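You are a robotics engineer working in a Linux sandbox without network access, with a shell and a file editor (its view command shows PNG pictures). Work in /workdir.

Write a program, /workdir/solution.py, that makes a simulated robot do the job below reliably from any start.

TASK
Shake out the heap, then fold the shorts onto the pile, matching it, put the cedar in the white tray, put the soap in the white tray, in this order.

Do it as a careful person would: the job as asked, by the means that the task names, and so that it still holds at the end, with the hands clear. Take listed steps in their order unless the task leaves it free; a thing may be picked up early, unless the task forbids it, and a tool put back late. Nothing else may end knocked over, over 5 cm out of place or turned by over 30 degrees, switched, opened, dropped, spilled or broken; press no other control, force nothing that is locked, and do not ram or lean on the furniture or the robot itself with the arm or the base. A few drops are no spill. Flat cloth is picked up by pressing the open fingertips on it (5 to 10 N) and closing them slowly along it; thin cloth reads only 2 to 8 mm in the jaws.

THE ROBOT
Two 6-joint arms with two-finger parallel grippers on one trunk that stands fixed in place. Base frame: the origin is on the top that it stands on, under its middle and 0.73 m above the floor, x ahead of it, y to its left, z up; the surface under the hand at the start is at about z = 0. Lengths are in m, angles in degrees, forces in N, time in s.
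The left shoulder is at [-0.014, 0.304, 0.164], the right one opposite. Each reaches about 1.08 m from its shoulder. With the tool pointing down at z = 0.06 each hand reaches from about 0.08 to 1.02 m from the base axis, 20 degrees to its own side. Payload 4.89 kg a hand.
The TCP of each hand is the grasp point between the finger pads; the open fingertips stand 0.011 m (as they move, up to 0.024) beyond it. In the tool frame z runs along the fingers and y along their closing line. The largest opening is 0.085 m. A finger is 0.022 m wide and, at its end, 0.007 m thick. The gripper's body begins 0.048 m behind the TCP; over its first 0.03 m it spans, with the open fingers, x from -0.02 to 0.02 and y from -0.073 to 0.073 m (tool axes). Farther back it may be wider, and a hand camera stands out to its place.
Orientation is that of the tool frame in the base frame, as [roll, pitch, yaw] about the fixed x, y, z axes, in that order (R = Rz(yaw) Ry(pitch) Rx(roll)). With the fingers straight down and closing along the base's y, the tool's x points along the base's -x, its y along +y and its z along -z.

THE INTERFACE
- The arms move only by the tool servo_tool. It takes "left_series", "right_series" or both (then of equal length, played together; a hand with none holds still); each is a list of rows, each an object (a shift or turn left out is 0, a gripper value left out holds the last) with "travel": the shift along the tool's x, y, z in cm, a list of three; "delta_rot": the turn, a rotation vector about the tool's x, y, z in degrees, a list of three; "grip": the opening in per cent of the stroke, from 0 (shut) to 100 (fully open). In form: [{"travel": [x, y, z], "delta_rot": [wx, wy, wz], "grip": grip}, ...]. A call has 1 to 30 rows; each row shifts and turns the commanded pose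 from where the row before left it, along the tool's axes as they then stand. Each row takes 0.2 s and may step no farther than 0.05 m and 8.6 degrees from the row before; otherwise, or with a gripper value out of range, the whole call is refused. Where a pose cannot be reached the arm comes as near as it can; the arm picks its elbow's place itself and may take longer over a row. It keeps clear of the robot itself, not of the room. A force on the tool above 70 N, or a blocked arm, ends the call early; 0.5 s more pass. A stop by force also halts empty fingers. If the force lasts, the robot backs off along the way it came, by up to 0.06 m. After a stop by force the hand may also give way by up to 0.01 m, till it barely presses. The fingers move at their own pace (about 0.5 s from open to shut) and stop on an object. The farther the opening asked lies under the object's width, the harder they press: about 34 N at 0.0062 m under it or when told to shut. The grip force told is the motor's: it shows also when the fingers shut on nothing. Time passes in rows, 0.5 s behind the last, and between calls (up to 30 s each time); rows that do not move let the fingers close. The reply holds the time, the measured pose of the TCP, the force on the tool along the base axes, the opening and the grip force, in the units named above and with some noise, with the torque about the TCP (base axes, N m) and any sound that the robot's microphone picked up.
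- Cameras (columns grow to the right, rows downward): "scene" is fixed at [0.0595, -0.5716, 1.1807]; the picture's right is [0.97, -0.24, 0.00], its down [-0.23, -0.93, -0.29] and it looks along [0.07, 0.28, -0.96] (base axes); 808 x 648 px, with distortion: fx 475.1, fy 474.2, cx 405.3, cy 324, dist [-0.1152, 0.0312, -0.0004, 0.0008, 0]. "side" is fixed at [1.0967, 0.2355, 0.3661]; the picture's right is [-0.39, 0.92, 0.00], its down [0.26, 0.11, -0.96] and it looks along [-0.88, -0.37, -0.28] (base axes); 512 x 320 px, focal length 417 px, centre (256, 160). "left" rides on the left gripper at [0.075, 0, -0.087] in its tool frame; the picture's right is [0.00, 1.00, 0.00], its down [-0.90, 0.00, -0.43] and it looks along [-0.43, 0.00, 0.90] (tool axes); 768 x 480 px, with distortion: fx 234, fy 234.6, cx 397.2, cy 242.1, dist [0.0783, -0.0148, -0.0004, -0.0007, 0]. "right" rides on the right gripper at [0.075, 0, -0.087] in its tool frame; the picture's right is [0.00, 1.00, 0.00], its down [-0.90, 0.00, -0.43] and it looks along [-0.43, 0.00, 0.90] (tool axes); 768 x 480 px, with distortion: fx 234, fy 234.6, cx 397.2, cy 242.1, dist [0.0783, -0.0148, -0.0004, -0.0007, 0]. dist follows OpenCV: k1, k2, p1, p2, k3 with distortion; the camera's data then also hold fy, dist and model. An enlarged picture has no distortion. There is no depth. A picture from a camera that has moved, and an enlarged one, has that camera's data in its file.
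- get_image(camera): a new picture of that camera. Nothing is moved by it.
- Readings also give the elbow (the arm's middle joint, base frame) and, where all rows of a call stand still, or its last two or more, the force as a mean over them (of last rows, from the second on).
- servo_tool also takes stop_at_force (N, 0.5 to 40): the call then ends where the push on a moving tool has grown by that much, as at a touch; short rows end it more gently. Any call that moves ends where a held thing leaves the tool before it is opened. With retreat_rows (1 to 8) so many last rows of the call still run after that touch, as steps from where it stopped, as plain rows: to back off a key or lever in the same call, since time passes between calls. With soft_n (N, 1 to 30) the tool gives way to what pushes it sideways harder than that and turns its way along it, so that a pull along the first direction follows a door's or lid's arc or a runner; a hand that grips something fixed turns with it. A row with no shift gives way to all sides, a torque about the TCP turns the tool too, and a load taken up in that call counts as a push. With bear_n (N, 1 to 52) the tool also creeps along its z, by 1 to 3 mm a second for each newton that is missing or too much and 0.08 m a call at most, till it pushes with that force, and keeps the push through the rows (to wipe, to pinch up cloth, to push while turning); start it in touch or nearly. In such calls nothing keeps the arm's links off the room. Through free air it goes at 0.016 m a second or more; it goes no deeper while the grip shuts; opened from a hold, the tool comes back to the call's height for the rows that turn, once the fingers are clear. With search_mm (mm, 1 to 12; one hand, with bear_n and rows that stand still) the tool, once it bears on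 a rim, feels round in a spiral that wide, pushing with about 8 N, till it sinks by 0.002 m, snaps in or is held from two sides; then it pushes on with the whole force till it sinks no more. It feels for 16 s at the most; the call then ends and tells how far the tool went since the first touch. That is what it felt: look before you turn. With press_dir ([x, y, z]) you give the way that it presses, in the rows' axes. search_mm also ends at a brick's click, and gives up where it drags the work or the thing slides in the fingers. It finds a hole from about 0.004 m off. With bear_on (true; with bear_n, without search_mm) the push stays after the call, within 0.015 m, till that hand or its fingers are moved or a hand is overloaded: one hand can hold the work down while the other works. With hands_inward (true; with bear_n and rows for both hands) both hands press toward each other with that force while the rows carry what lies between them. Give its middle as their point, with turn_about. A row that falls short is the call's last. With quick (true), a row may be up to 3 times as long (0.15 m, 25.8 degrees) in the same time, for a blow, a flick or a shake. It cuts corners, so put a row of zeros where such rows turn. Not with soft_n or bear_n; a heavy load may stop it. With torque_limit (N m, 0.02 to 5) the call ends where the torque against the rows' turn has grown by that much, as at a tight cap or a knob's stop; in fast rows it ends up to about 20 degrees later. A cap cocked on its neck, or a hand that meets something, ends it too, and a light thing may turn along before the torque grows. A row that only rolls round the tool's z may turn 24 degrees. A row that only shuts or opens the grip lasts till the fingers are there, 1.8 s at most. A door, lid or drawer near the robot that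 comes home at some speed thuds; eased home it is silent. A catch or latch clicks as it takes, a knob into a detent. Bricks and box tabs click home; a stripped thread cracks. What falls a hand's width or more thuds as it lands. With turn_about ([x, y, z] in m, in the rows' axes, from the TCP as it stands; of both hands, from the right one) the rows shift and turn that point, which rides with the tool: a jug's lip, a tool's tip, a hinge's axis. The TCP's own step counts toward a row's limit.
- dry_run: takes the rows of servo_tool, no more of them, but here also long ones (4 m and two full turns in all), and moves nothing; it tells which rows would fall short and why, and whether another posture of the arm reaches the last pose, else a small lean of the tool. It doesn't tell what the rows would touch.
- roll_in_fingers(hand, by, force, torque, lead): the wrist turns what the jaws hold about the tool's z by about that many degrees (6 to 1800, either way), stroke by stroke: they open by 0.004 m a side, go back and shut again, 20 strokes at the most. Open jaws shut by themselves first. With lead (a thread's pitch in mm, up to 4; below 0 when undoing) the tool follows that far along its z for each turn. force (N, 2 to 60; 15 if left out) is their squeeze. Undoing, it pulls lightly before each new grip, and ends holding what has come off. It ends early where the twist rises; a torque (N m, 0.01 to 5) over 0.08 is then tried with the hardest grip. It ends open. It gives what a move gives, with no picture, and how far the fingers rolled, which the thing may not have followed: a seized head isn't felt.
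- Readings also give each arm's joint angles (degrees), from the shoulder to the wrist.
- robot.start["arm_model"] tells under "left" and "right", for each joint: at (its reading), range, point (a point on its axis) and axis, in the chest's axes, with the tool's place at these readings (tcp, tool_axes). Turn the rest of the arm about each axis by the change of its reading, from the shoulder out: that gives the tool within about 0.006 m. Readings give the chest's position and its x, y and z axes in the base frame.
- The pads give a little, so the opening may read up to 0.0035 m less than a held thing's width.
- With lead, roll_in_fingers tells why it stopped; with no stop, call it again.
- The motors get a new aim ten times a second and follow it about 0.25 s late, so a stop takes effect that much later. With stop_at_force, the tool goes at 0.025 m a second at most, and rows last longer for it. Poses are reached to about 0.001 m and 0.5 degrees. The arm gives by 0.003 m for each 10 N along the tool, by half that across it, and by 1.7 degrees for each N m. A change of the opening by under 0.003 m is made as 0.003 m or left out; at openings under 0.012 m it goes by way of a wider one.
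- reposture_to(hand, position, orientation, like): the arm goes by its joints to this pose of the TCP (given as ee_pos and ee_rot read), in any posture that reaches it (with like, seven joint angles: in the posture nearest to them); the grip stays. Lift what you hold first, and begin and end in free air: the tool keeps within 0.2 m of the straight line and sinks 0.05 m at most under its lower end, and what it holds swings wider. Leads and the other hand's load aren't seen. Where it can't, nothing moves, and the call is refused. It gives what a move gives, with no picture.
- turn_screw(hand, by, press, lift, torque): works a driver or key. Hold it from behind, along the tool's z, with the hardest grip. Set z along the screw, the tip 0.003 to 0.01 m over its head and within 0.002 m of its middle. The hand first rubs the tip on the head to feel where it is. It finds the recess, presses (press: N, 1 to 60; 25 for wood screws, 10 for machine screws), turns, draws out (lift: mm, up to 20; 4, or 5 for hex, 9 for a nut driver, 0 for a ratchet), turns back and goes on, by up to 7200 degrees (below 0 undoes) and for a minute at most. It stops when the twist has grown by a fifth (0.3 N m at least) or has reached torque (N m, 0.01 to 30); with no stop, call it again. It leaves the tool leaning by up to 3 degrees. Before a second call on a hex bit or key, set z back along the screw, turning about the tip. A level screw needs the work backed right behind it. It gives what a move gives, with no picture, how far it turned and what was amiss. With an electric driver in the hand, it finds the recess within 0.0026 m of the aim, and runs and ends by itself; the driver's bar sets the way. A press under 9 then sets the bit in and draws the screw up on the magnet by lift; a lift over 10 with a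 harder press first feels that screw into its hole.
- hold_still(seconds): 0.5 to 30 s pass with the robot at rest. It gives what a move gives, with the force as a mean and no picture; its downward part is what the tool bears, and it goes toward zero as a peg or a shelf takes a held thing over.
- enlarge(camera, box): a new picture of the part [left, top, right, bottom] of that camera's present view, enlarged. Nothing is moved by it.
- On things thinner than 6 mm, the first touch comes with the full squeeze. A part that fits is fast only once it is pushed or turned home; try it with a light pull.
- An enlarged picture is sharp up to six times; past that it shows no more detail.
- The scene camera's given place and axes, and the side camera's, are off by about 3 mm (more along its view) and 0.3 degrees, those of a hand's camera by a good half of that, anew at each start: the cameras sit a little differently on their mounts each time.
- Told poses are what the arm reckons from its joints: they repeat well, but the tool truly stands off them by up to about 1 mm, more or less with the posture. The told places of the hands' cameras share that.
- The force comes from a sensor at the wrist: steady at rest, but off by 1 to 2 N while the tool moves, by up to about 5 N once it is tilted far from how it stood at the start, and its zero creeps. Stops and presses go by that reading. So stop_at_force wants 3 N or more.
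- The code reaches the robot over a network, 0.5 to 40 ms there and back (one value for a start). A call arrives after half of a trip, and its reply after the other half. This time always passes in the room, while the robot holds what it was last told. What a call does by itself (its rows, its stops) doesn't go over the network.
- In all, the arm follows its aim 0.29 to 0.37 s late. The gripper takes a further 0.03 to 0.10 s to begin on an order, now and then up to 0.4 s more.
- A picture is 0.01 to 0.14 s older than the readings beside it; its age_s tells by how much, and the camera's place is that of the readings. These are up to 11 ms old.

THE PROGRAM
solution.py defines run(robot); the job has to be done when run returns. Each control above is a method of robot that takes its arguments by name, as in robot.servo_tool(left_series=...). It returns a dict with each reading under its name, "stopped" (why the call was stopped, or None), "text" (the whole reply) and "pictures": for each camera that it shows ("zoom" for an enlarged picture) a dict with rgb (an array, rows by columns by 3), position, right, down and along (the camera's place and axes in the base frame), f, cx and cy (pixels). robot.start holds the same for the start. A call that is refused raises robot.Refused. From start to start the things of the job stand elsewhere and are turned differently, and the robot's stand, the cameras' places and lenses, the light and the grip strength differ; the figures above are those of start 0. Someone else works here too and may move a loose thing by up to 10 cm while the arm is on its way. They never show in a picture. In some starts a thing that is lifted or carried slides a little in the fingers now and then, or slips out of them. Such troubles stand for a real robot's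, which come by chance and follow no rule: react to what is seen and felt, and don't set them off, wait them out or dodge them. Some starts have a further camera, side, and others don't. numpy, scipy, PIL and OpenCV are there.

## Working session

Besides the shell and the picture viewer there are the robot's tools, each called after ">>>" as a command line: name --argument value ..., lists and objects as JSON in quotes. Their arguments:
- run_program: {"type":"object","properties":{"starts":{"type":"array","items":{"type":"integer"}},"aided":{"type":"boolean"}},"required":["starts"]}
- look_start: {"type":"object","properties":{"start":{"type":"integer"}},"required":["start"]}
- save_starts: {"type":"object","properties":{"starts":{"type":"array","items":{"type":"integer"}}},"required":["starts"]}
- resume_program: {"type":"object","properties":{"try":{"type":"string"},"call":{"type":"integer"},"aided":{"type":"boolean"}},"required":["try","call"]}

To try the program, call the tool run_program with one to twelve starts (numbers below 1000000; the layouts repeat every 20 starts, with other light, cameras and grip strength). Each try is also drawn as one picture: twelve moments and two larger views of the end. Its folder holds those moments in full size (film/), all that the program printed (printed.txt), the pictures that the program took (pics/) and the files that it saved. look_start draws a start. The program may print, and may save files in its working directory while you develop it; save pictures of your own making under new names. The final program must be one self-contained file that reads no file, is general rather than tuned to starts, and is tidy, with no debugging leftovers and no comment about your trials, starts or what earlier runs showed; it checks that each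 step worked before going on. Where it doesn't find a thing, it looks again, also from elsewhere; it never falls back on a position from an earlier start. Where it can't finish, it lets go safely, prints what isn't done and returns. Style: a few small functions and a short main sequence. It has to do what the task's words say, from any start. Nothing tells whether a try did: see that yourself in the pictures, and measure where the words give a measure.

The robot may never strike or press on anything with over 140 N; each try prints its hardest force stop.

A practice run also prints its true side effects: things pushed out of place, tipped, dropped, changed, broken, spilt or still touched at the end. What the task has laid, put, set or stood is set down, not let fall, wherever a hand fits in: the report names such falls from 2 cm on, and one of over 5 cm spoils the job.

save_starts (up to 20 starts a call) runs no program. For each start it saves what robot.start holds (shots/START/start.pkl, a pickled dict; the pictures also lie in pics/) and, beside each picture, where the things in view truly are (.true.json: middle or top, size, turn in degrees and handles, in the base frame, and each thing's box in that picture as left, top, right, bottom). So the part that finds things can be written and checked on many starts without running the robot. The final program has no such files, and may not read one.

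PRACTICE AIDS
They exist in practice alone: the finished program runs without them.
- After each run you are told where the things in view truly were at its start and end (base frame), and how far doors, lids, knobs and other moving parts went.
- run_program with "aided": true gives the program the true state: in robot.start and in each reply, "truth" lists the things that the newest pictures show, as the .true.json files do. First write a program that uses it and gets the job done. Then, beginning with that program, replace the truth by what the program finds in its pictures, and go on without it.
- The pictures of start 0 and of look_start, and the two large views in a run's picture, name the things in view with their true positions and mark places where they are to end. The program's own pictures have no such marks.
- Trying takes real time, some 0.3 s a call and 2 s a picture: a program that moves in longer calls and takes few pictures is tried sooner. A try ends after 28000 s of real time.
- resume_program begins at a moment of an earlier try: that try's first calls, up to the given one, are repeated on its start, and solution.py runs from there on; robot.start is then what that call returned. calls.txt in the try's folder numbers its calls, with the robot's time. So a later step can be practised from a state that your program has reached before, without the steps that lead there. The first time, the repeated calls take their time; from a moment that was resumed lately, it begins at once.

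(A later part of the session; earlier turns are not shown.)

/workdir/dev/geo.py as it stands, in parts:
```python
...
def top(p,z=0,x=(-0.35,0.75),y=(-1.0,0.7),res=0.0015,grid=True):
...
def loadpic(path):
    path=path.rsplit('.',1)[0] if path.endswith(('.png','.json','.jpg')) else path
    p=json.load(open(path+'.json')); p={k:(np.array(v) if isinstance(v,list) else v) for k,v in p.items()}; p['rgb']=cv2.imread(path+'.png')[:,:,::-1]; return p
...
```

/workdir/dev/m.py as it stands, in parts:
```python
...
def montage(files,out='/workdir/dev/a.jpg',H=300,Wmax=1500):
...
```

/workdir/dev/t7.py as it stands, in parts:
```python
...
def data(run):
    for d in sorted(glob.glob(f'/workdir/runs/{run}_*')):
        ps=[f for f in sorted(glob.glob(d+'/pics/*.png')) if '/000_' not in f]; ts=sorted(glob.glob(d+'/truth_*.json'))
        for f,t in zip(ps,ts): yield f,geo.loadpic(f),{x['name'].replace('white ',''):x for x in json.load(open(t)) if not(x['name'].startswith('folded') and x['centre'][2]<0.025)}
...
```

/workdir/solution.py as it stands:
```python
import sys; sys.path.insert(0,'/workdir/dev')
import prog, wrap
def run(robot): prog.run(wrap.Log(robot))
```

```bash
cd /workdir; cat dev/wrap.py; cat dev/m.py; ls runs/022_start8 runs/022_start8/pics | head -80; cat runs/022_start8/printed.txt | head -100
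```

```text
"""development proxy: compact log + kinematic warnings"""
import time, numpy as np, kin
from scipy.spatial.transform import Rotation as Rot
HANDS=('left','right')
class Log:
    def __init__(s,robot): s.robot=robot; s.start=s.last=robot.start; s.n=0; s.Refused=robot.Refused; s.t0=time.time()
    def note(s,*a):
        open('log.txt','a').write(' '.join(map(str,a))+'\n')
    def check(s,kw):
        q={h:np.array(s.last[h+'_joint angles'])[kin.IDX] for h in HANDS}; worst={}
        PS={h:list(kin.fk(h,q[h])[:2]) for h in HANDS}
        N=len(kw.get('left_series') or kw['right_series'])
        for i in range(N):
            for h in HANDS:
                if not kw.get(h+'_series'): continue
                row=kw[h+'_series'][i]; P,S=PS[h]
                PS[h]=[P+S@np.array(row.get('travel',[0,0,0]))/100, S@Rot.from_rotvec(row.get('delta_rot',[0,0,0]),degrees=True).as_matrix()]
                if i%2==0 and i<N-1: continue
                q[h],e=kin.ik1(h,*PS[h],q[h]); c=kin.clear(h,q[h]); c['ik']=0.023-e
                for k,v in c.items():
                    if v<worst.get(h+' '+k,(0.02,))[0]: worst[h+' '+k]=(round(float(v),3),i)
            if i%2==0 and i<N-1: continue
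            v=kin.between(q['left'],q['right'])
            if v[0]<worst.get('between',(0.03,))[0]: worst['between']=v+(i,)
        if worst: s.note('   WARN',worst); print('WARN',s.n+1,worst)
    def __getattr__(s,name):
        def call(**kw):
            import sys
            f=sys._getframe(1); who=[]
            while f and len(who)<6:
                if f.f_code.co_filename.endswith('prog.py'): who.append(f.f_code.co_name)
                f=f.f_back
            if name=='servo_tool' and getattr(s,'checking',True): s.check(kw)
            t=time.time(); r=getattr(s.robot,name)(**kw); s.n+=1
            if 'left_ee_pos' in r: s.last=r
            s.note(f"#{s.n} {name[:5]} {'<'.join(w for w in who if w not in('call','play','run'))} t={r.get('clock')} rt={time.time()-t:.0f} {time.strftime('%H:%M:%S')} {r['stopped'] or ''} {kw.get('camera','')}")
            if name in('servo_tool','hold_still','reposture_to'):
                for h in HANDS:
                    if name!='servo_tool' or h+'_series' in kw:
                        s.note(f"   {h[0]} {np.round(r[h+'_ee_pos'],3)} F {r[h+'_contact_force']} w {r[h+'_width']} {r[h+'_finger_force']} J {np.round(r[h+'_joint angles']).astype(int)[kin.IDX]}")
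            g=[x for x in r.get('truth') or [] if 'green' in x['name']]
            if g and 'own_corners' in g[0] and name!='get_image': s.note(f"   T {g[0]['own_corners']} n {g[0]['neck']} open {g[0]['lies_open']} C {g[0]['corners'] if g[0]['centre'][1]>-0.1 else ''} top {g[0]['top_z']}".replace(', ',' '))
            if name=='get_image' and r.get('truth'):
                import json; json.dump(r['truth'],open(f'truth_{s.n:03d}.json','w'))
                s.note('   O',[(x['name'][:5],x['centre'],x.get('yaw'),x.get('tilt')) for x in r['truth'] if x['name'] in('cedar','soap','white tray')])
            if r['stopped']: print(s.n,r['stopped'][:200])
            return r
        return call
#!/usr/bin/env python3
"""m.py RUN [-h H] [from [to]] | files"""
import sys,cv2,numpy as np,os,glob
def montage(files,out='/workdir/dev/a.jpg',H=300,Wmax=1500):
    rows=[[]]
    for f in files:
        x=cv2.imread(f) if isinstance(f,str) else f
        x=cv2.resize(x,(int(x.shape[1]*H/x.shape[0]),H),interpolation=cv2.INTER_AREA)
        if isinstance(f,str): cv2.putText(x,os.path.basename(f)[:-4],(4,16),0,0.55,(0,255,255),2)
        if sum(i.shape[1] for i in rows[-1])+x.shape[1]>Wmax and rows[-1]: rows.append([])
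        rows[-1].append(x)
    r=[np.hstack(a) for a in rows]; W=max(x.shape[1] for x in r)
    cv2.imwrite(out,np.vstack([np.pad(x,((0,0),(0,W-x.shape[1]),(0,0))) for x in r]),[1,88])
def rundir(n): return sorted(glob.glob('/workdir/runs/%03d_*'%int(n)))[0]
if __name__=='__main__':
    if os.path.exists('/workdir/dev/a.jpg'): os.remove('/workdir/dev/a.jpg')
    a=sys.argv[1:]; H=300
    if '-h' in a: i=a.index('-h'); H=int(a[i+1]); del a[i:i+2]
    if a[0].isdigit():
        fs=sorted(glob.glob(rundir(a[0])+'/pics/*.png'))
        num=lambda f:int(os.path.basename(f)[:3])
        if len(a)>1 and ',' in a[1]: fs=[f for f in fs if num(f) in [int(x) for x in a[1].split(',') if x]]
        else:
            lo=int(a[1]) if len(a)>1 else 1; hi=int(a[2]) if len(a)>2 else 999
            fs=[f for f in fs if lo<=num(f)<=hi]
        a=fs
    montage([f for f in a if os.path.exists(f)],H=H)
runs/022_start8:
calls.txt
film
film.png
log.txt
pics
printed.txt
solution.py
truth_002.json
truth_012.json
truth_019.json
truth_024.json
truth_031.json
truth_042.json
truth_049.json
truth_060.json
truth_067.json
truth_072.json
truth_079.json
truth_090.json
truth_097.json
truth_105.json
truth_112.json
truth_123.json
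truth_130.json
truth_141.json
truth_152.json
truth_161.json
truth_163.json

runs/022_start8/pics:
000_left.json
000_left.png
000_right.json
000_right.png
000_scene.json
000_scene.png
000_side.json
000_side.png
002_right.json
002_right.png
016_right.json
016_right.png
026_left.json
026_left.png
032_right.json
032_right.png
042_left.json
042_left.png
057_right.json
057_right.png
067_left.json
067_left.png
081_right.json
081_right.png
090_left.json
090_left.png
096_right.json
096_right.png
105_left.json
105_left.png
118_right.json
118_right.png
126_left.json
126_left.png
136_right.json
136_right.png
144_left.json
144_left.png
156_right.json
156_right.png
164_left.json
164_left.png
177_right.json
177_right.png
189_right.json
189_right.png
199_right.json
199_right.png
201_left.json
lies 0 [ 0.134 -0.226] -67.8 0.176 [0.18  0.207 0.196 0.188]
lies 0.5 [ 0.157 -0.233] -37.7 0.218 [0.166 0.219 0.222 0.202]
lies 0 [ 0.406 -0.381] -113.5 0.154 [0.133 0.182 0.169 0.176]
tip [ 0.29563332 -0.4323891 ] [ 0.293 -0.413] 0.5028241224657104
lies 0 [ 0.164 -0.498] -65.9 0.066 [0.199 0.314 0.304 0.279]
lies 0.5 [ 0.24  -0.477] -43.3 0.115 [0.258 0.284 0.278 0.271]
tip [ 0.45427844 -0.34608096] [ 0.456 -0.327] 0.5705283413347342
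lies 0 [ 0.109 -0.133] -86.9 0.148 [0.252 0.375 0.399 0.352]
lies 0.5 [ 0.151 -0.722] 80.8 0.246 [0.091 0.153 0.153 0.129]
waist [ 0.532 -0.255] [ 0.418 -0.463] 0.2371919 0.0037606657 True
tip [ 0.41584626 -0.2959094 ] [ 0.413 -0.276] 0.615903123566523
lies 0 [ 0.079 -0.131] -55.0 0.131 [0.101 0.147 0.209 0.257]
lies 0.5 [ 0.076 -0.693] 44.9 0.202 [0.078 0.108 0.123 0.168]
waist [ 0.542 -0.222] [ 0.544 -0.395] 0.17301157 0.0026818803 True
tip [ 0.42101875 -0.39748845] [ 0.418 -0.381] 0.5210250080375332
lies 0 [ 0.217 -0.417] -81.8 0.071 [0.268 0.274 0.259 0.237]
lies 0.5 [ 0.261 -0.676] 32.5 0.16 [0.46  0.43  0.387 0.221]
tip [ 0.49115732 -0.3049226 ] [ 0.491 -0.289] 0.6115896453480716
lies 0 [ 0.075 -0.121] -67.4 0.164 [0.145 0.265 0.269 0.271]
lies 0.5 [ 0.108 -0.706] 54.0 0.19 [0.081 0.137 0.193 0.246]
waist [ 0.352 -0.111] [ 0.495 -0.464] 0.3808648 0.014293766 True
tip [ 0.3064561  -0.32378158] [ 0.309 -0.304] 0.5977619203103265
WARN 98 {'between': (-0.005, 'fing', 'sh', 5)}
TROUBLE the left hand did not get there
WARN 99 {'between': (0.004, 'fing', 'sh', 0)}
lies 0 [ 0.284 -0.256] -101.7 0.149 [0.241 0.255 0.254 0.227]
lies 0.5 [ 0.248 -0.412] -7.1 0.13 [0.279 0.346 0.318 0.256]
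waist [ 0.528 -0.342] [ 0.489 -0.561] 0.22244547 0.0026702695 False
tip [ 0.38589308 -0.3179071 ] [ 0.386 -0.299] 0.5945546781388995
lies 0 [ 0.085 -0.118] -75.4 0.147 [0.08  0.131 0.172 0.148]
lies 0.5 [ 0.118 -0.108] -63.5 0.264 [0.076 0.126 0.173 0.146]
waist [ 0.393 -0.353] [ 0.524 -0.556] 0.24159884 0.009569605 True
tip [ 0.32551578 -0.2448538 ] [ 0.327 -0.226] 0.666577089369548
lies 0 [ 0.081 -0.126] -56.5 0.222 [0.103 0.154 0.212 0.262]
lies 0.5 [ 0.079 -0.409] 0.7 0.154 [0.593 0.572 0.535 0.517]
waist [ 0.535 -0.221] [ 0.542 -0.589] 0.36806652 0.0066210986 True
lies 0 [ 0.523 -0.111] -163.4 0.238 [0.161 0.251 0.332 0.321]
lies 0.5 [ 0.17  -0.393] -1.5 0.011 [0.39  0.438 0.483 0.513]
lies 0 [ 0.178 -0.223] -57.8 0.038 [0.19  0.24  0.263 0.278]
Traceback (most recent call last):
  File "solution.py", line 3, in run
    def run(robot): prog.run(wrap.Log(robot))
                    ~~~~~~~~^^^^^^^^^^^^^^^^^
  File "/workdir/dev/prog.py", line 508, in run
    step(arms)
    ~~~~^^^^^^
  File "/workdir/dev/prog.py", line 423, in fold_shorts
    pile = find_pile(arms)
  File "/workdir/dev/prog.py", line 395, in find_pile
    if pose := pile_pose(look_at_pile(arms, y)):
               ~~~~~~~~~^^^^^^^^^^^^^^^^^^^^^^^
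  File "/workdir/dev/prog.py", line 236, in pile_pose
    score += sharpness[row:row + rows, column:column + columns]
ValueError: operands could not be broadcast together with shapes (200,360) (0,360) (200,360) 
```

```bash
cd /workdir; nproc; free -g; cat dev/dry.py; cat dev/t11.py; cat dev/geo.py
```

```text
2
               total        used        free      shared  buff/cache   available
Mem:               3           0           3           0           0           3
Swap:              0           0           0
"""kinematics-only robot: from dry import fake"""
import sys,re,os,pickle,numpy as np
sys.path.insert(0,'/workdir/dev')
import kin, m, wrap
from scipy.spatial.transform import Rotation as Rot
class Fake:
    class Refused(Exception): pass
    def __init__(s,q,n=0):
        s.q=q; s.base=pickle.load(open(f'/workdir/shots/{n}/start.pkl','rb')); s.t=0; s.start=s.reply()
    def reply(s):
        r=dict(s.base); r.update(stopped=None,text='',clock=round(s.t,1),left_width=0.004,right_width=0.004)
        for h in s.q:
            P,S,_,_=kin.fk(h,s.q[h]); r[h+'_ee_pos']=P; r[h+'_ee_rot']=Rot.from_matrix(S).as_euler('xyz',degrees=True); r[h+'_joint angles']=list(np.insert(s.q[h],2,0))
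        return r
    def servo_tool(s,**kw):
        for h in s.q:
            P,S,_,_=kin.fk(h,s.q[h])
            for row in kw.get(h+'_series') or []:
                k=3 if kw.get('quick') else 1
                assert np.linalg.norm(row.get('travel',[0]))<=5*k and np.linalg.norm(row.get('delta_rot',[0]))<=8.6*k,row
                P=P+S@np.array(row.get('travel',[0,0,0]))/100; S=S@Rot.from_rotvec(row.get('delta_rot',[0,0,0]),degrees=True).as_matrix()
                s.q[h],e=kin.ik1(h,P,S,s.q[h])
        s.t+=0.5+0.2*len(kw.get('left_series') or kw['right_series'])
        return s.reply()
    def __getattr__(s,n): return lambda **kw:s.reply()
def fake(*specs,n=0):
    s=pickle.load(open(f'/workdir/shots/{n}/start.pkl','rb'))
    q={h:np.array(s[h+'_joint angles'])[kin.IDX] for h in('left','right')}
    for spec in specs:
        run,call=spec.split(':')
        for l in open(m.rundir(run)+'/log.txt'):
            if l[0]=='#' and int(l[1:].split()[0])>int(call): break
            if l[:5] in('   l ','   r '): q['left' if l[3]=='l' else 'right']=np.array(l.split('J [')[1].strip(']\n ').split(),float)
    os.makedirs('/tmp/dry',exist_ok=True); os.chdir('/tmp/dry'); open('log.txt','w').close()
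    return wrap.Log(Fake(q,n))
from dry import fake
import prog, numpy as np
from prog import *
import geo
for f,sh,y in(('012_start0/pics/082_right',FLAT,0),('020_start0/pics/057_right',FLAT,0),('020_start2/pics/071_right',FLAT,0),('020_start3/pics/071_right',FLAT,0),('017_start0/pics/101_right',HALF,-63),('020_start3/pics/057_right',FLAT,0),('020_start3/pics/002_right',FLAT,0),('020_start3/pics/071_right',HALF,-63)):
    print(f,lies_as(sh,cloth_mask(geo.loadpic('/workdir/runs/'+f)),y,0.565))
for pile,py,wx in(((0.263,0.082),8,0.15),((0.269,0.187),-5,0.18),((0.263,0.175),7,0.165),((0.27,0.11),-9,0.165)):
    print('PILE',pile)
    a=Arms(fake(n=0)); look_at_table(a)
    a.move(right=[(0.3,-0.3,0.08,26,-25,0)]); shake_in_right_hand(a); lay_trailing(a); look_at_table(a)
    pinch_at(a,right=(0.4,-0.4)); shake_in_right_hand(a); a.carry(left=[(0.40, -0.22, 0.22, -80, 15, 0)], right=[(0.40, -0.85, 0.22, -90, -35, 0)]); lay_trailing(a); look_at_table(a)
    print('halve'); halve(a,np.array([wx,-0.395]),0,0.565); look_at_table(a); look_at_pile(a)
    print('fold'); fold_onto_pile(a,np.array([0.196,-0.188]),-63.7,np.array(pile),py); look_at_pile(a,pile[1])
    print('find')
    for x, y, z in (0.52, 0.12, 0.24), (0.53, 0.0, 0.14), (0.53, 0.23, 0.14), (0.42, -0.08, 0.24), (0.42, 0.28, 0.24):
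        a.move(left=[(x, y, z, 0, -15, 0)], grip=100)
import numpy as np, cv2, pickle, json
def project(p, P):
    P=np.asarray(P,float); d=P-np.asarray(p['position'])
    z=d@np.asarray(p['along']); x=d@np.asarray(p['right'])/z; y=d@np.asarray(p['down'])/z
    if p.get('dist') is not None:
        k1,k2,p1,p2,k3=p['dist']; r2=x*x+y*y
        g=1+k1*r2+k2*r2*r2+k3*r2**3
        x,y=x*g+2*p1*x*y+p2*(r2+2*x*x), y*g+p1*(r2+2*y*y)+2*p2*x*y
        z=np.where(r2>4,-1,z)
    u=p['f']*x+p['cx']; v=p.get('fy',p['f'])*y+p['cy']
    return np.stack([np.where(z>0,u,-1e4),np.where(z>0,v,-1e4)],-1)
def ray(p,uv):
    uv=np.asarray(uv,float).reshape(-1,1,2)
    K=np.array([[p['f'],0,p['cx']],[0,p.get('fy',p['f']),p['cy']],[0,0,1]])
    n=cv2.undistortPoints(uv,K,np.array(p.get('dist',[0,0,0,0,0]),float)).reshape(-1,2)
    return n[:,:1]*np.array(p['right'])+n[:,1:]*np.array(p['down'])+np.array(p['along'])
def onz(p,uv,z):
    r=ray(p,uv); o=np.array(p['position']); return o+r*((z-o[2])/r[:,2:])
def top(p,z=0,x=(-0.35,0.75),y=(-1.0,0.7),res=0.0015,grid=True):
    xs=np.arange(x[1],x[0],-res); ys=np.arange(y[1],y[0],-res)
    X,Y=np.meshgrid(xs,ys,indexing='ij')
    uv=project(p,np.stack([X,Y,X*0+z],-1)).astype(np.float32)
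    im=cv2.remap(np.ascontiguousarray(p['rgb'][:,:,::-1]),uv[...,0],uv[...,1],cv2.INTER_CUBIC)
    if grid:
        for gx in np.arange(np.ceil(x[0]*10),x[1]*10+.01):
            r=int((x[1]-gx/10)/res); cv2.putText(im,f'{gx/10:.1f}',(2,r),0,0.4,(0,255,255),1)
            for gy in np.arange(np.ceil(y[0]*10),y[1]*10+.01):
                c=int((y[1]-gy/10)/res); cv2.drawMarker(im,(c,r),(0,255,255),0,5)
                if gx==np.ceil(x[0]*10): cv2.putText(im,f'{gy/10:.1f}',(c-10,12),0,0.4,(0,255,255),1)
    return im
def loadpic(path):
    path=path.rsplit('.',1)[0] if path.endswith(('.png','.json','.jpg')) else path
    p=json.load(open(path+'.json')); p={k:(np.array(v) if isinstance(v,list) else v) for k,v in p.items()}; p['rgb']=cv2.imread(path+'.png')[:,:,::-1]; return p
def start(i): return pickle.load(open(f'/workdir/shots/{i}/start.pkl','rb'))
```

```bash
cd /workdir/dev; cat > v.py <<'E'
#!/usr/bin/env python3
"""v.py RUNDIR [lo hi] [cam]: top views with truth corners"""
import sys,glob,os,json,numpy as np,cv2,geo,m
d='/workdir/runs/'+sys.argv[1]; lo=int(sys.argv[2]) if len(sys.argv)>2 else 1; hi=int(sys.argv[3]) if len(sys.argv)>3 else 9999
cam=sys.argv[4] if len(sys.argv)>4 else ''
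res=float(sys.argv[5]) if len(sys.argv)>5 else 0.003
pics=[f for f in sorted(glob.glob(d+'/pics/*.png'),key=lambda f:int(os.path.basename(f).split('_')[0])) if not os.path.basename(f).startswith('000')]
tr=sorted(glob.glob(d+'/truth_*.json'),key=lambda f:int(f.split('_')[-1][:-5]))
out=[]
for i,f in enumerate(pics):
    n=int(os.path.basename(f).split('_')[0])
    if not lo<=n<=hi or cam.strip('-') not in f.split('/')[-1]: continue
    p=geo.loadpic(f); X=(0.02,0.66); Y=(-0.9,0.0) if p['position'][1]<-0.05 else (-0.2,0.45)
    im=geo.top(p,0.006,X,Y,res,False)
    if len(tr)==len(pics):
        g=[x for x in json.load(open(tr[i])) if 'green' in x['name'] and 'own_corners' in x]
        for k,c in enumerate(g[0]['own_corners'] if g else []):
            pt=(int((Y[1]-c[1])/res),int((X[1]-c[0])/res)); cv2.circle(im,pt,3,(0,0,255) if k<2 else (255,0,0),-1)
        n=f"{n}/{tr[i].split('_')[-1][:-5]}"
    cv2.putText(im,f'{n} {f.split("_")[-1][0]}',(3,14),0,0.5,(0,255,255),1); out.append(im)
m.montage(out,H=out[0].shape[0])
E
python3 v.py 022_start8
```

```text
(no output)
```

View /workdir/dev/a.jpg

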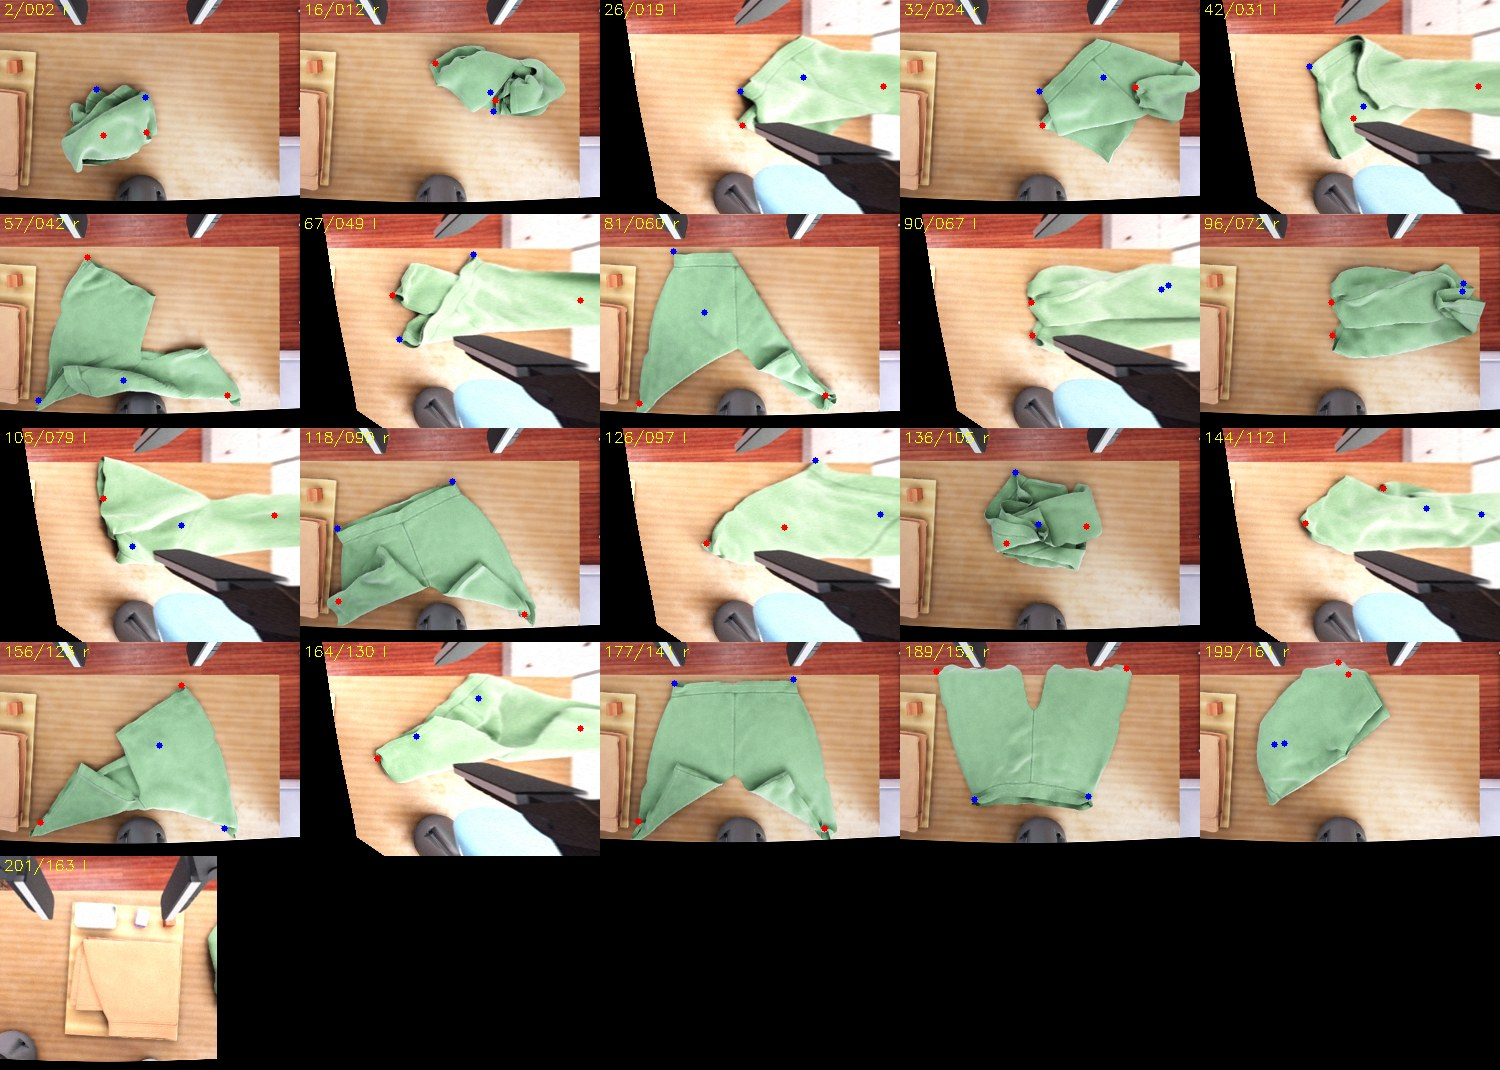

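```bash
cd /workdir/dev; python3 v.py 022_start5 1 9999 - 0.0042; grep -E "tip|TROUBLE" ../runs/022_start5/printed.txt | cut -c1-90 | awk '{print $NF}' | cut -c1-5 | tr '\n' ' '
```

```text
0.564 0.621 0.605 0.594 0.604 0.591 0.619 0.587 there 0.584 0.507 0.544 0.628 0.554 0.542 0.570 0.561 0.548 0.579 
```

View /workdir/dev/a.jpg

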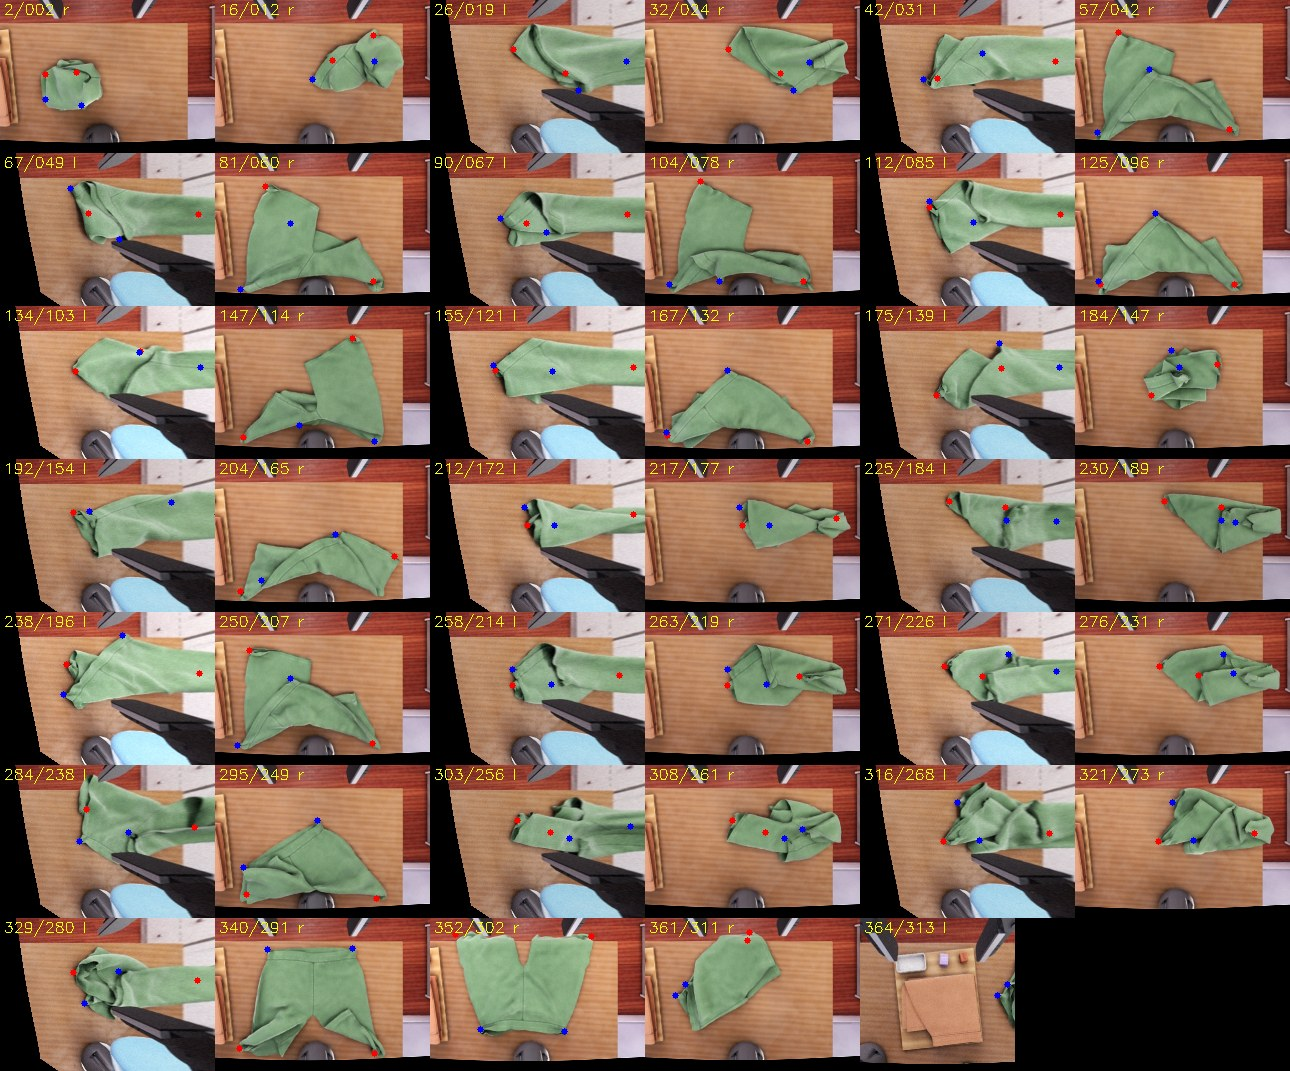

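```bash
cd /workdir/dev; ls ../runs/022_start9/pics | tail -8; python3 - <<'E'
import geo,m,cv2
ims=[]
for f in ['022_start5/pics/352_right','022_start8/pics/189_right','017_start0/pics/101_right','022_start5/pics/361_right','022_start8/pics/199_right']:
    p=geo.loadpic('/workdir/runs/'+f); im=geo.top(p,0.006,(0.1,0.65),(-0.72,-0.08),0.0013,True); cv2.putText(im,f,(30,30),0,0.5,(0,255,255),1); ims.append(im)
import glob
fs=sorted(glob.glob('/workdir/runs/022_start9/pics/*_right.png'))[-1:]
for f in fs:
    p=geo.loadpic(f); im=geo.top(p,0.006,(0.1,0.65),(-0.72,-0.08),0.0013,True); cv2.putText(im,f[14:],(30,30),0,0.5,(0,255,255),1); ims.append(im)
m.montage(ims,H=ims[0].shape[0])
E
```

```text
100_right.json
100_right.png
113_right.json
113_right.png
124_right.json
124_right.png
126_left.json
126_left.png
```

View /workdir/dev/a.jpg

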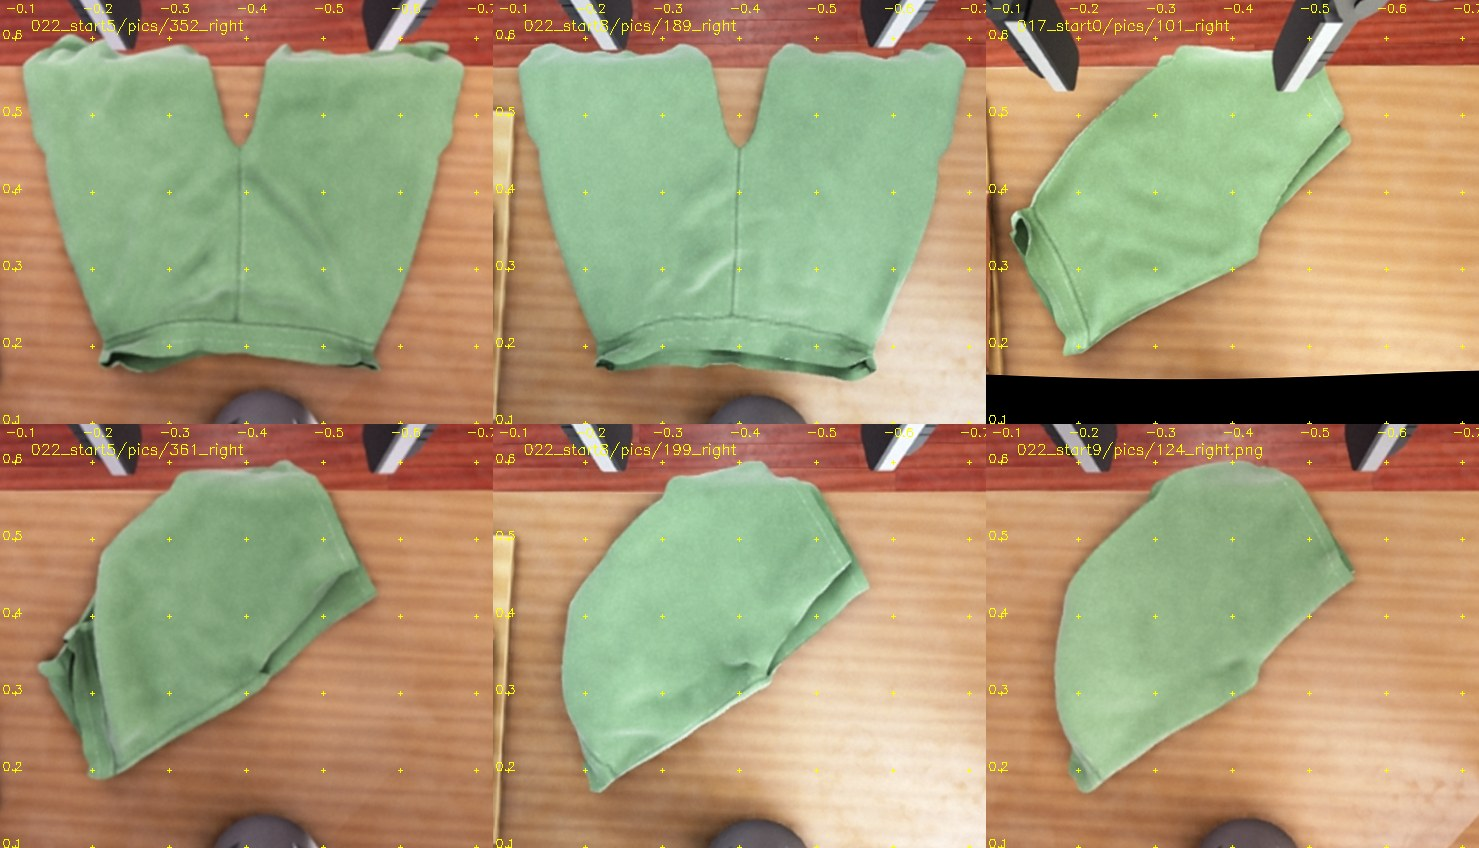

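```bash
cd /workdir/runs; awk '/^#15[2-9]|^#16[01]/{p=1} /^#162/{p=0} p' 022_start8/log.txt | cut -c1-170; echo; grep -n "halve" 017_start0/log.txt | head -3; tail -60 017_start0/log.txt | cut -c1-170 | grep -v "^   O" | tail -42
```

```text
#152 get_i picture<look_at_table<fold_shorts t=None rt=2 11:20:18  right
   O [('cedar', [0.467, -0.05, 0.02], 93.0, 0), ('soap', [0.471, 0.03, 0.018], 78.0, 0), ('white', [0.479, 0.164, 0.017], 87.0, 0)]
#153 servo move<halve<fold_shorts t=411.1 rt=9 11:20:27  
   l [ 0.205 -0.393  0.025] F [-0.7, 1.7, 8.9] w 0.0556 0.9 J [62 63 42 87 62 56]
   r [ 0.437 -0.4    0.026] F [-1.2, 0.3, -0.7] w 0.0552 0.0 J [-14  19 118 104  96 -10]
   T [[0.581 -0.679 -0.044] [0.572 -0.107 -0.047] [0.189 -0.223 0.021] [0.196 -0.565 0.023]] n [0.186 -0.398 0.013] open 0.8 C  top 0.03
#154 servo pinch<halve<fold_shorts t=418.6 rt=74 11:21:41  
   l [ 0.207 -0.393  0.028] F [-0.2, 1.3, 9.0] w 0.006 14.9 J [62 63 41 86 62 56]
   r [ 0.436 -0.399  0.028] F [-1.3, 1.5, 9.2] w 0.0084 27.6 J [-14  18 118 104  96 -10]
   T [[0.58 -0.672 -0.043] [0.573 -0.121 -0.044] [0.184 -0.241 0.022] [0.194 -0.55 0.024]] n [0.183 -0.394 0.016] open 0.78 C  top 0.029
#155 servo move<carry<halve<fold_shorts t=423.5 rt=45 11:22:27  
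   l [ 0.479 -0.252  0.514] F [-0.6, -4.0, -11.2] w 0.0043 27.2 J [ 41  20  65 128  65 -24]
   r [ 0.48  -0.422  0.372] F [1.1, 7.1, 6.6] w 0.0032 27.9 J [-34  -9  95  68  65  52]
   T [[0.461 -0.401 0.021] [0.51 -0.34 0.012] [0.479 -0.259 0.362] [0.507 -0.286 0.356]] n [0.48 -0.262 0.488] open 0.11 C  top 0.523
#156 servo move<carry<halve<fold_shorts t=427.1 rt=34 11:23:00  
   l [ 0.61  -0.273  0.203] F [-0.7, -4.9, -9.3] w 0.0043 27.7 J [ 37  43  66 138  69 -33]
   r [ 0.608 -0.449  0.053] F [1.1, 6.9, 6.9] w 0.0032 27.8 J [-29  23 110 117  64  57]
   T [[0.575 -0.429 -0.299] [0.654 -0.377 -0.31] [0.606 -0.272 0.043] [0.641 -0.296 0.036]] n [0.609 -0.277 0.175] open 0.13 C  top 0.205
#157 servo move<carry<halve<fold_shorts t=431.4 rt=37 11:23:37  
   l [ 0.214 -0.204  0.046] F [0.3, 0.7, -0.1] w 0.0043 27.6 J [ 62  28 117 172  84 -12]
   r [ 0.323 -0.407  0.034] F [2.8, 0.5, 2.4] w 0.0032 27.5 J [-38  -9 147 116  80  22]
   T [[0.566 -0.446 -0.08] [0.608 -0.418 -0.08] [0.352 -0.224 0.013] [0.355 -0.253 0.013]] n [0.212 -0.203 0.018] open 0.4 C  top 0.052
#158 servo grip<halve<fold_shorts t=432.7 rt=9 11:23:47  
   l [ 0.214 -0.204  0.046] F [-0.1, 1.0, -0.2] w 0.0384 0.0 J [ 62  28 117 172  84 -12]
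   r [ 0.322 -0.407  0.032] F [0.7, 0.6, -0.7] w 0.0384 0.1 J [-38  -8 147 116  81  22]
   T [[0.56 -0.445 -0.081] [0.598 -0.416 -0.086] [0.352 -0.224 0.013] [0.357 -0.253 0.013]] n [0.219 -0.2 0.012] open 0.4 C  top 0.055
#159 servo move<halve<fold_shorts t=434.0 rt=10 11:23:56  
   l [ 0.22  -0.149  0.129] F [-0.5, 1.0, -0.3] w 0.0384 0.1 J [ 58  13 122 162  82 -15]
   r [ 0.37  -0.451  0.109] F [-0.1, 0.7, -1.1] w 0.0384 0.0 J [-40  -9 132 100  80  21]
   T [[0.562 -0.446 -0.082] [0.599 -0.416 -0.088] [0.352 -0.224 0.012] [0.356 -0.253 0.014]] n [0.214 -0.202 0.006] open 0.4 C  top 0.049
#160 servo move<look_at_table<fold_shorts t=436.9 rt=8 11:24:05  
   l [0.451 0.218 0.304] F [0.0, 0.1, 0.4] w 0.0853 0.1 J [ 10 -10 105  96  90 -35]
   r [ 0.58  -0.4    0.331] F [-2.0, -0.1, -0.9] w 0.0853 0.0 J [-10  20  66  57  95  -9]
   T [[0.561 -0.445 -0.082] [0.598 -0.416 -0.088] [0.352 -0.224 0.012] [0.356 -0.253 0.014]] n [0.214 -0.202 0.006] open 0.4 C  top 0.049
#161 get_i picture<look_at_table<fold_shorts t=None rt=2 11:24:06  right
   O [('cedar', [0.467, -0.05, 0.02], 93.0, 0), ('soap', [0.471, 0.03, 0.018], 78.0, 0), ('white', [0.479, 0.164, 0.017], 87.0, 0)]

#1 servo_tool t=128.3 rt=73.2  
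   l [ 0.478 -0.25   0.516] F [-2.2, 1.6, -1.2] w 0.0065 24.2 J [ 40  19  66 129  64 -24]
   r [ 0.478 -0.428  0.368] F [0.1, 2.1, -0.8] w 0.0037 33.6 J [-35 -10  96  68  65  51]
   T [[0.507 -0.438 0.006] [0.454 -0.438 0.014] [0.491 -0.184 0.349] [0.53 -0.249 0.325]] n [0.481 -0.241 0.487] open 0.13 top 0.508
#2 get_image t=None rt=2.6  side
#3 servo_tool t=131.8 rt=43.0  
   l [ 0.61  -0.271  0.199] F [-2.0, 2.1, -0.5] w 0.0061 24.3 J [ 37  43  66 138  69 -33]
   r [ 0.61  -0.447  0.052] F [-0.1, 1.8, -0.9] w 0.0037 33.7 J [-29  23 109 117  64  58]
   T [[0.644 -0.464 -0.308] [0.576 -0.447 -0.306] [0.626 -0.196 0.028] [0.664 -0.266 0.006]] n [0.611 -0.256 0.172] open 0.13 top 0.186
#4 get_image t=None rt=1.4  side
#5 servo_tool t=136.2 rt=53.7  
   l [ 0.215 -0.204  0.042] F [-0.7, 1.2, 0.7] w 0.0065 23.7 J [ 62  29 117 172  84 -12]
   r [ 0.325 -0.405  0.036] F [2.0, 0.8, -0.5] w 0.0037 33.9 J [-38  -8 146 114  80  22]
   T [[0.591 -0.469 -0.079] [0.562 -0.434 -0.093] [0.344 -0.108 0.002] [0.374 -0.148 0.046]] n [0.214 -0.185 0.018] open 0.42 top 0.046
#6 get_image t=None rt=2.6  side
#7 servo_tool t=137.4 rt=17.1  
   l [ 0.215 -0.204  0.042] F [-1.1, 1.5, 0.5] w 0.0384 0.1 J [ 62  29 117 172  84 -12]
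   r [ 0.325 -0.405  0.036] F [0.8, 1.0, -1.1] w 0.0388 0.1 J [-38  -8 146 114  80  22]
   T [[0.59 -0.468 -0.082] [0.563 -0.433 -0.094] [0.344 -0.108 0.002] [0.374 -0.148 0.046]] n [0.204 -0.185 0.015] open 0.43 top 0.046
#8 servo_tool t=140.3 rt=19.0  
   l [0.35  0.1   0.299] F [-0.8, 0.4, -1.4] w 0.0847 0.0 J [ 30 -11 107  96  90 -16]
   r [ 0.479 -0.33   0.251] F [0.0, -1.3, -1.8] w 0.0853 0.0 J [ -5   2 100  82  92  -5]
   T [[0.589 -0.468 -0.082] [0.561 -0.433 -0.094] [0.344 -0.108 0.002] [0.374 -0.148 0.046]] n [0.204 -0.185 0.015] open 0.43 top 0.046
#9 get_image t=None rt=2.2  right
#10 get_image t=None rt=0.6  side
```

```bash
cd /workdir; cat runs/017_start0/solution.py | head -70; ls runs/022_start8/film
```

```text
import sys; sys.path.insert(0,'/workdir/dev')
from base import *

def run(robot):
    b = Bot(robot)
    b.move(left=[([0.29,-0.38,0.10],orient(-5,-30)),([0.36,-0.31,0.19],orient(-30,-12)),([0.43,-0.27,0.32],orient(-55,20)),([0.48,-0.25,0.52],orient(-75,50))],
           right=[([0.515,-0.41,0.07],orient(0,-40)),([0.54,-0.43,0.13],orient(-25,-40)),([0.53,-0.44,0.22],orient(-55,-30)),([0.48,-0.426,0.372],orient(-90,-30))], step=0.035)
    b.pic('side')
    L=orient(-75,55); R=orient(-90,-30)
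    b.move(left=[([0.61,-0.27,0.52],L),([0.61,-0.27,0.2],orient(-75,35))], right=[([0.61,-0.446,0.372],R),([0.61,-0.446,0.052],R)], step=0.035)
    b.pic('side')
    l=[];r=[]
    for s in np.linspace(0,1,7)[1:]:
        f=np.radians(90)*min(1,s*1.3); p=np.array([0.61-0.285*s,-0.446+0.041*s,0.035])
        r.append((p,orient(-90+28*np.sin(f),-25))); l.append((p+[-0.11*np.sin(f),0.183+0.02*s,0.13*np.cos(f)+0.008],orient(-75,35-8*s)))
    b.move(left=l,right=r,step=0.028)
    b.pic('side')
    b.move(left=(None,None), right=(None,None), grip=45)
    b.move(left=[([0.22,-0.15,0.12],None),([0.35,0.1,0.3],orient(-45,0))], right=[([0.37,-0.45,0.1],None),([0.48,-0.33,0.25],orient(0,-20))], grip=100)
    b.pic('right'); b.pic('side')
00_0s.png
01_26s.png
02_47s.png
03_77s.png
04_97s.png
05_125s.png
06_151s.png
07_198s.png
08_234s.png
09_293s.png
10_350s.png
11_439s.png
```

```bash
cd /workdir/runs; cat > ../dev/hang.py <<'E'
import re,sys,numpy as np
for d in sys.argv[1:]:
    print(d); L=open(f'/workdir/runs/{d}/log.txt').read().split('\n#')
    for b in L:
        h=b.split('\n')[0]
        T=re.search(r'T \[\[(.*?)\]\]',b); r=re.search(r'\n   r \[(.*?)\].*? w (\S+)',b)
        if not T or not r: continue
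        C=np.array([c.split() for c in T.group(1).split('] [')],float); P=np.array(r.group(1).split(),float)
        if 'shake<shake_in' in h: print(h.split()[0].rjust(4),'w',r.group(2),'dist HHWW',np.linalg.norm(C-P,axis=1).round(2),'z',C[:,2].round(2),end='')
        if 'carry<catch_other' in h: print('  trail y',C[:,1].round(2),'x',C[:,0].round(2),end='')
        if 'lay_trailing' in h and 'let_go' not in h: print(' LAID')
        if 'shake<spread' in h: print(' SPREAD z',C[:,2].round(2))
E
python3 ../dev/hang.py 022_start5 022_start8 022_start9; grep -c . 022_start17/log.txt; cd ../dev; python3 v.py 022_start9 1 110 - 0.0035
```

```text
022_start5
   6 w 0.0043 dist HHWW [0.45 0.2  0.23 0.42] z [0.23 0.5  0.46 0.28] LAID
  16 w 0.004 dist HHWW [0.46 0.65 0.33 0.03] z [0.22 0.03 0.36 0.68]  trail y [-0.57 -0.35 -0.62 -0.83] x [0.35 0.45 0.28 0.4 ] LAID
  28 w 0.0029 dist HHWW [0.68 0.04 0.46 0.67] z [0.   0.68 0.23 0.01]  trail y [-0.32 -0.82 -0.51 -0.27] x [0.33 0.4  0.44 0.33] SPREAD z [0.09 0.47 0.22 0.46]
  46 w 0.0036 dist HHWW [0.02 0.67 0.65 0.43] z [0.67 0.   0.04 0.26]  trail y [-0.83 -0.37 -0.29 -0.5 ] x [0.4  0.41 0.51 0.3 ] SPREAD z [0.48 0.08 0.48 0.26]
  64 w 0.0067 dist HHWW [0.67 0.03 0.45 0.66] z [0.02 0.67 0.24 0.02]  trail y [-0.41 -0.83 -0.49 -0.3 ] x [0.37 0.4  0.33 0.38] SPREAD z [0.07 0.47 0.43 0.47]
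  82 w 0.004 dist HHWW [0.01 0.67 0.64 0.42] z [0.67 0.01 0.04 0.27]  trail y [-0.84 -0.29 -0.29 -0.48] x [0.4  0.43 0.46 0.37] SPREAD z [0.49 0.48 0.47 0.44]
 100 w 0.0032 dist HHWW [0.46 0.63 0.32 0.01] z [0.22 0.05 0.38 0.69]  trail y [-0.59 -0.32 -0.58 -0.84] x [0.47 0.38 0.46 0.4 ] SPREAD z [0.07 0.47 0.4  0.5 ]
 118 w 0.0036 dist HHWW [0.01 0.64 0.64 0.44] z [0.67 0.04 0.04 0.24]  trail y [-0.86 -0.27 -0.27 -0.51] x [0.4  0.39 0.41 0.39] SPREAD z [0.5  0.46 0.46 0.22]
 136 w 0.0043 dist HHWW [0.47 0.63 0.33 0.02] z [0.22 0.05 0.36 0.68]  trail y [-0.59 -0.32 -0.59 -0.84] x [0.4  0.29 0.5  0.4 ] 151 w 0.0024 dist HHWW [0.18 0.61 0.54 0.28] z [0.5  0.06 0.14 0.43]  trail y [-0.91 -0.31 -0.38 -0.72] x [0.42 0.43 0.44 0.48] SPREAD z [0.34 0.48 0.45 0.26]
 169 w 0.0036 dist HHWW [0.24 0.52 0.52 0.46] z [0.45 0.16 0.16 0.21]  trail y [-0.85 -0.41 -0.4  -0.52] x [0.43 0.38 0.46 0.38] LAID
 181 w 0.0065 dist HHWW [0.66 0.34 0.03 0.35] z [0.02 0.35 0.69 0.33]  trail y [-0.38 -0.61 -0.83 -0.62] x [0.48 0.46 0.4  0.4 ] LAID
 193 w 0.004 dist HHWW [0.03 0.68 0.68 0.46] z [0.67 0.   0.   0.23]  trail y [-0.84 -0.28 -0.27 -0.51] x [0.4  0.44 0.31 0.56] SPREAD z [0.47 0.1  0.47 0.22]
 211 w 0.0043 dist HHWW [0.66 0.05 0.43 0.63] z [0.02 0.7  0.25 0.06]  trail y [-0.35 -0.8  -0.51 -0.35] x [0.35 0.39 0.36 0.42] LAID
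 223 w 0.0048 dist HHWW [0.45 0.64 0.34 0.03] z [0.24 0.03 0.35 0.7 ]  trail y [-0.52 -0.36 -0.62 -0.83] x [0.39 0.43 0.48 0.41] LAID
 235 w 0.0065 dist HHWW [0.67 0.03 0.43 0.64] z [0.01 0.69 0.28 0.04]  trail y [-0.36 -0.82 -0.54 -0.33] x [0.48 0.4  0.38 0.34] SPREAD z [0.47 0.47 0.17 0.36]
 253 w 0.0036 dist HHWW [0.63 0.45 0.01 0.33] z [0.05 0.22 0.68 0.37]  trail y [-0.37 -0.5  -0.84 -0.58] x [0.43 0.38 0.4  0.35] LAID
 265 w 0.0032 dist HHWW [0.11 0.62 0.61 0.46] z [0.6  0.06 0.08 0.22]  trail y [-0.79 -0.35 -0.41 -0.5 ] x [0.37 0.34 0.5  0.34] LAID
 277 w 0.0079 dist HHWW [0.68 0.02 0.45 0.65] z [0.   0.69 0.24 0.03]  trail y [-0.31 -0.83 -0.5  -0.35] x [0.43 0.4  0.44 0.3 ] SPREAD z [0.47 0.49 0.08 0.09]
 SPREAD z [0.04 0.06 0.48 0.48]
022_start8
   6 w 0.006 dist HHWW [0.47 0.19 0.24 0.42] z [0.22 0.54 0.47 0.26] LAID
  16 w 0.006 dist HHWW [0.03 0.61 0.6  0.43] z [0.65 0.07 0.09 0.25]  trail y [-0.85 -0.43 -0.42 -0.61] x [0.4  0.28 0.39 0.43] LAID
  28 w 0.0036 dist HHWW [0.67 0.03 0.47 0.65] z [0.01 0.67 0.23 0.02]  trail y [-0.46 -0.83 -0.49 -0.33] x [0.31 0.4  0.34 0.46] SPREAD z [0.08 0.47 0.38 0.48]
  46 w 0.0036 dist HHWW [0.02 0.67 0.65 0.42] z [0.67 0.   0.03 0.26]  trail y [-0.84 -0.28 -0.3  -0.52] x [0.4  0.42 0.28 0.54] SPREAD z [0.48 0.48 0.17 0.3 ]
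  64 w 0.0036 dist HHWW [0.56 0.52 0.14 0.22] z [0.12 0.17 0.56 0.47]  trail y [-0.4  -0.39 -0.8  -0.78] x [0.3  0.39 0.45 0.43] LAID
  76 w 0.0036 dist HHWW [0.68 0.03 0.46 0.66] z [0.   0.69 0.23 0.02]  trail y [-0.31 -0.82 -0.54 -0.4 ] x [0.45 0.4  0.37 0.31] SPREAD z [0.45 0.48 0.11 0.23]
  94 w 0.0041 dist HHWW [0.63 0.46 0.02 0.31] z [0.06 0.22 0.68 0.37]  trail y [-0.32 -0.55 -0.84 -0.65] x [0.32 0.36 0.4  0.56] 109 w 0.0041 dist HHWW [0.47 0.65 0.33 0.01] z [0.21 0.04 0.35 0.68]  trail y [-0.55 -0.32 -0.68 -0.84] x [0.48 0.37 0.42 0.4 ] SPREAD z [0.07 0.47 0.25 0.49]
 127 w 0.0036 dist HHWW [0.01 0.66 0.62 0.44] z [0.68 0.03 0.06 0.24]  trail y [-0.84 -0.23 -0.35 -0.54] x [0.4  0.31 0.38 0.49] SPREAD z [0.49 0.46 0.07 0.06]
 SPREAD z [0.05 0.05 0.48 0.48]
022_start9
   6 w 0.0033 dist HHWW [0.5  0.18 0.35 0.48] z [0.19 0.52 0.33 0.21] LAID
  16 w 0.0041 dist HHWW [0.03 0.68 0.66 0.44] z [0.66 0.   0.02 0.24]  trail y [-0.84 -0.29 -0.28 -0.49] x [0.4  0.41 0.47 0.38] SPREAD z [0.47 0.05 0.47 0.24]
  34 w 0.0033 dist HHWW [0.67 0.03 0.42 0.64] z [0.01 0.67 0.28 0.04]  trail y [-0.34 -0.83 -0.53 -0.31] x [0.47 0.42 0.56 0.31]  49 w 0.0048 dist HHWW [0.62 0.42 0.03 0.35] z [0.06 0.27 0.66 0.33]  trail y [-0.36 -0.51 -0.83 -0.69] x [0.39 0.38 0.4  0.34] LAID
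  61 w 0.0044 dist HHWW [0.03 0.69 0.64 0.46] z [0.68 0.   0.04 0.24]  trail y [-0.82 -0.3  -0.33 -0.51] x [0.4  0.34 0.43 0.41] SPREAD z [0.48 0.48 0.07 0.07]
 SPREAD z [0.06 0.05 0.47 0.48]
628
```

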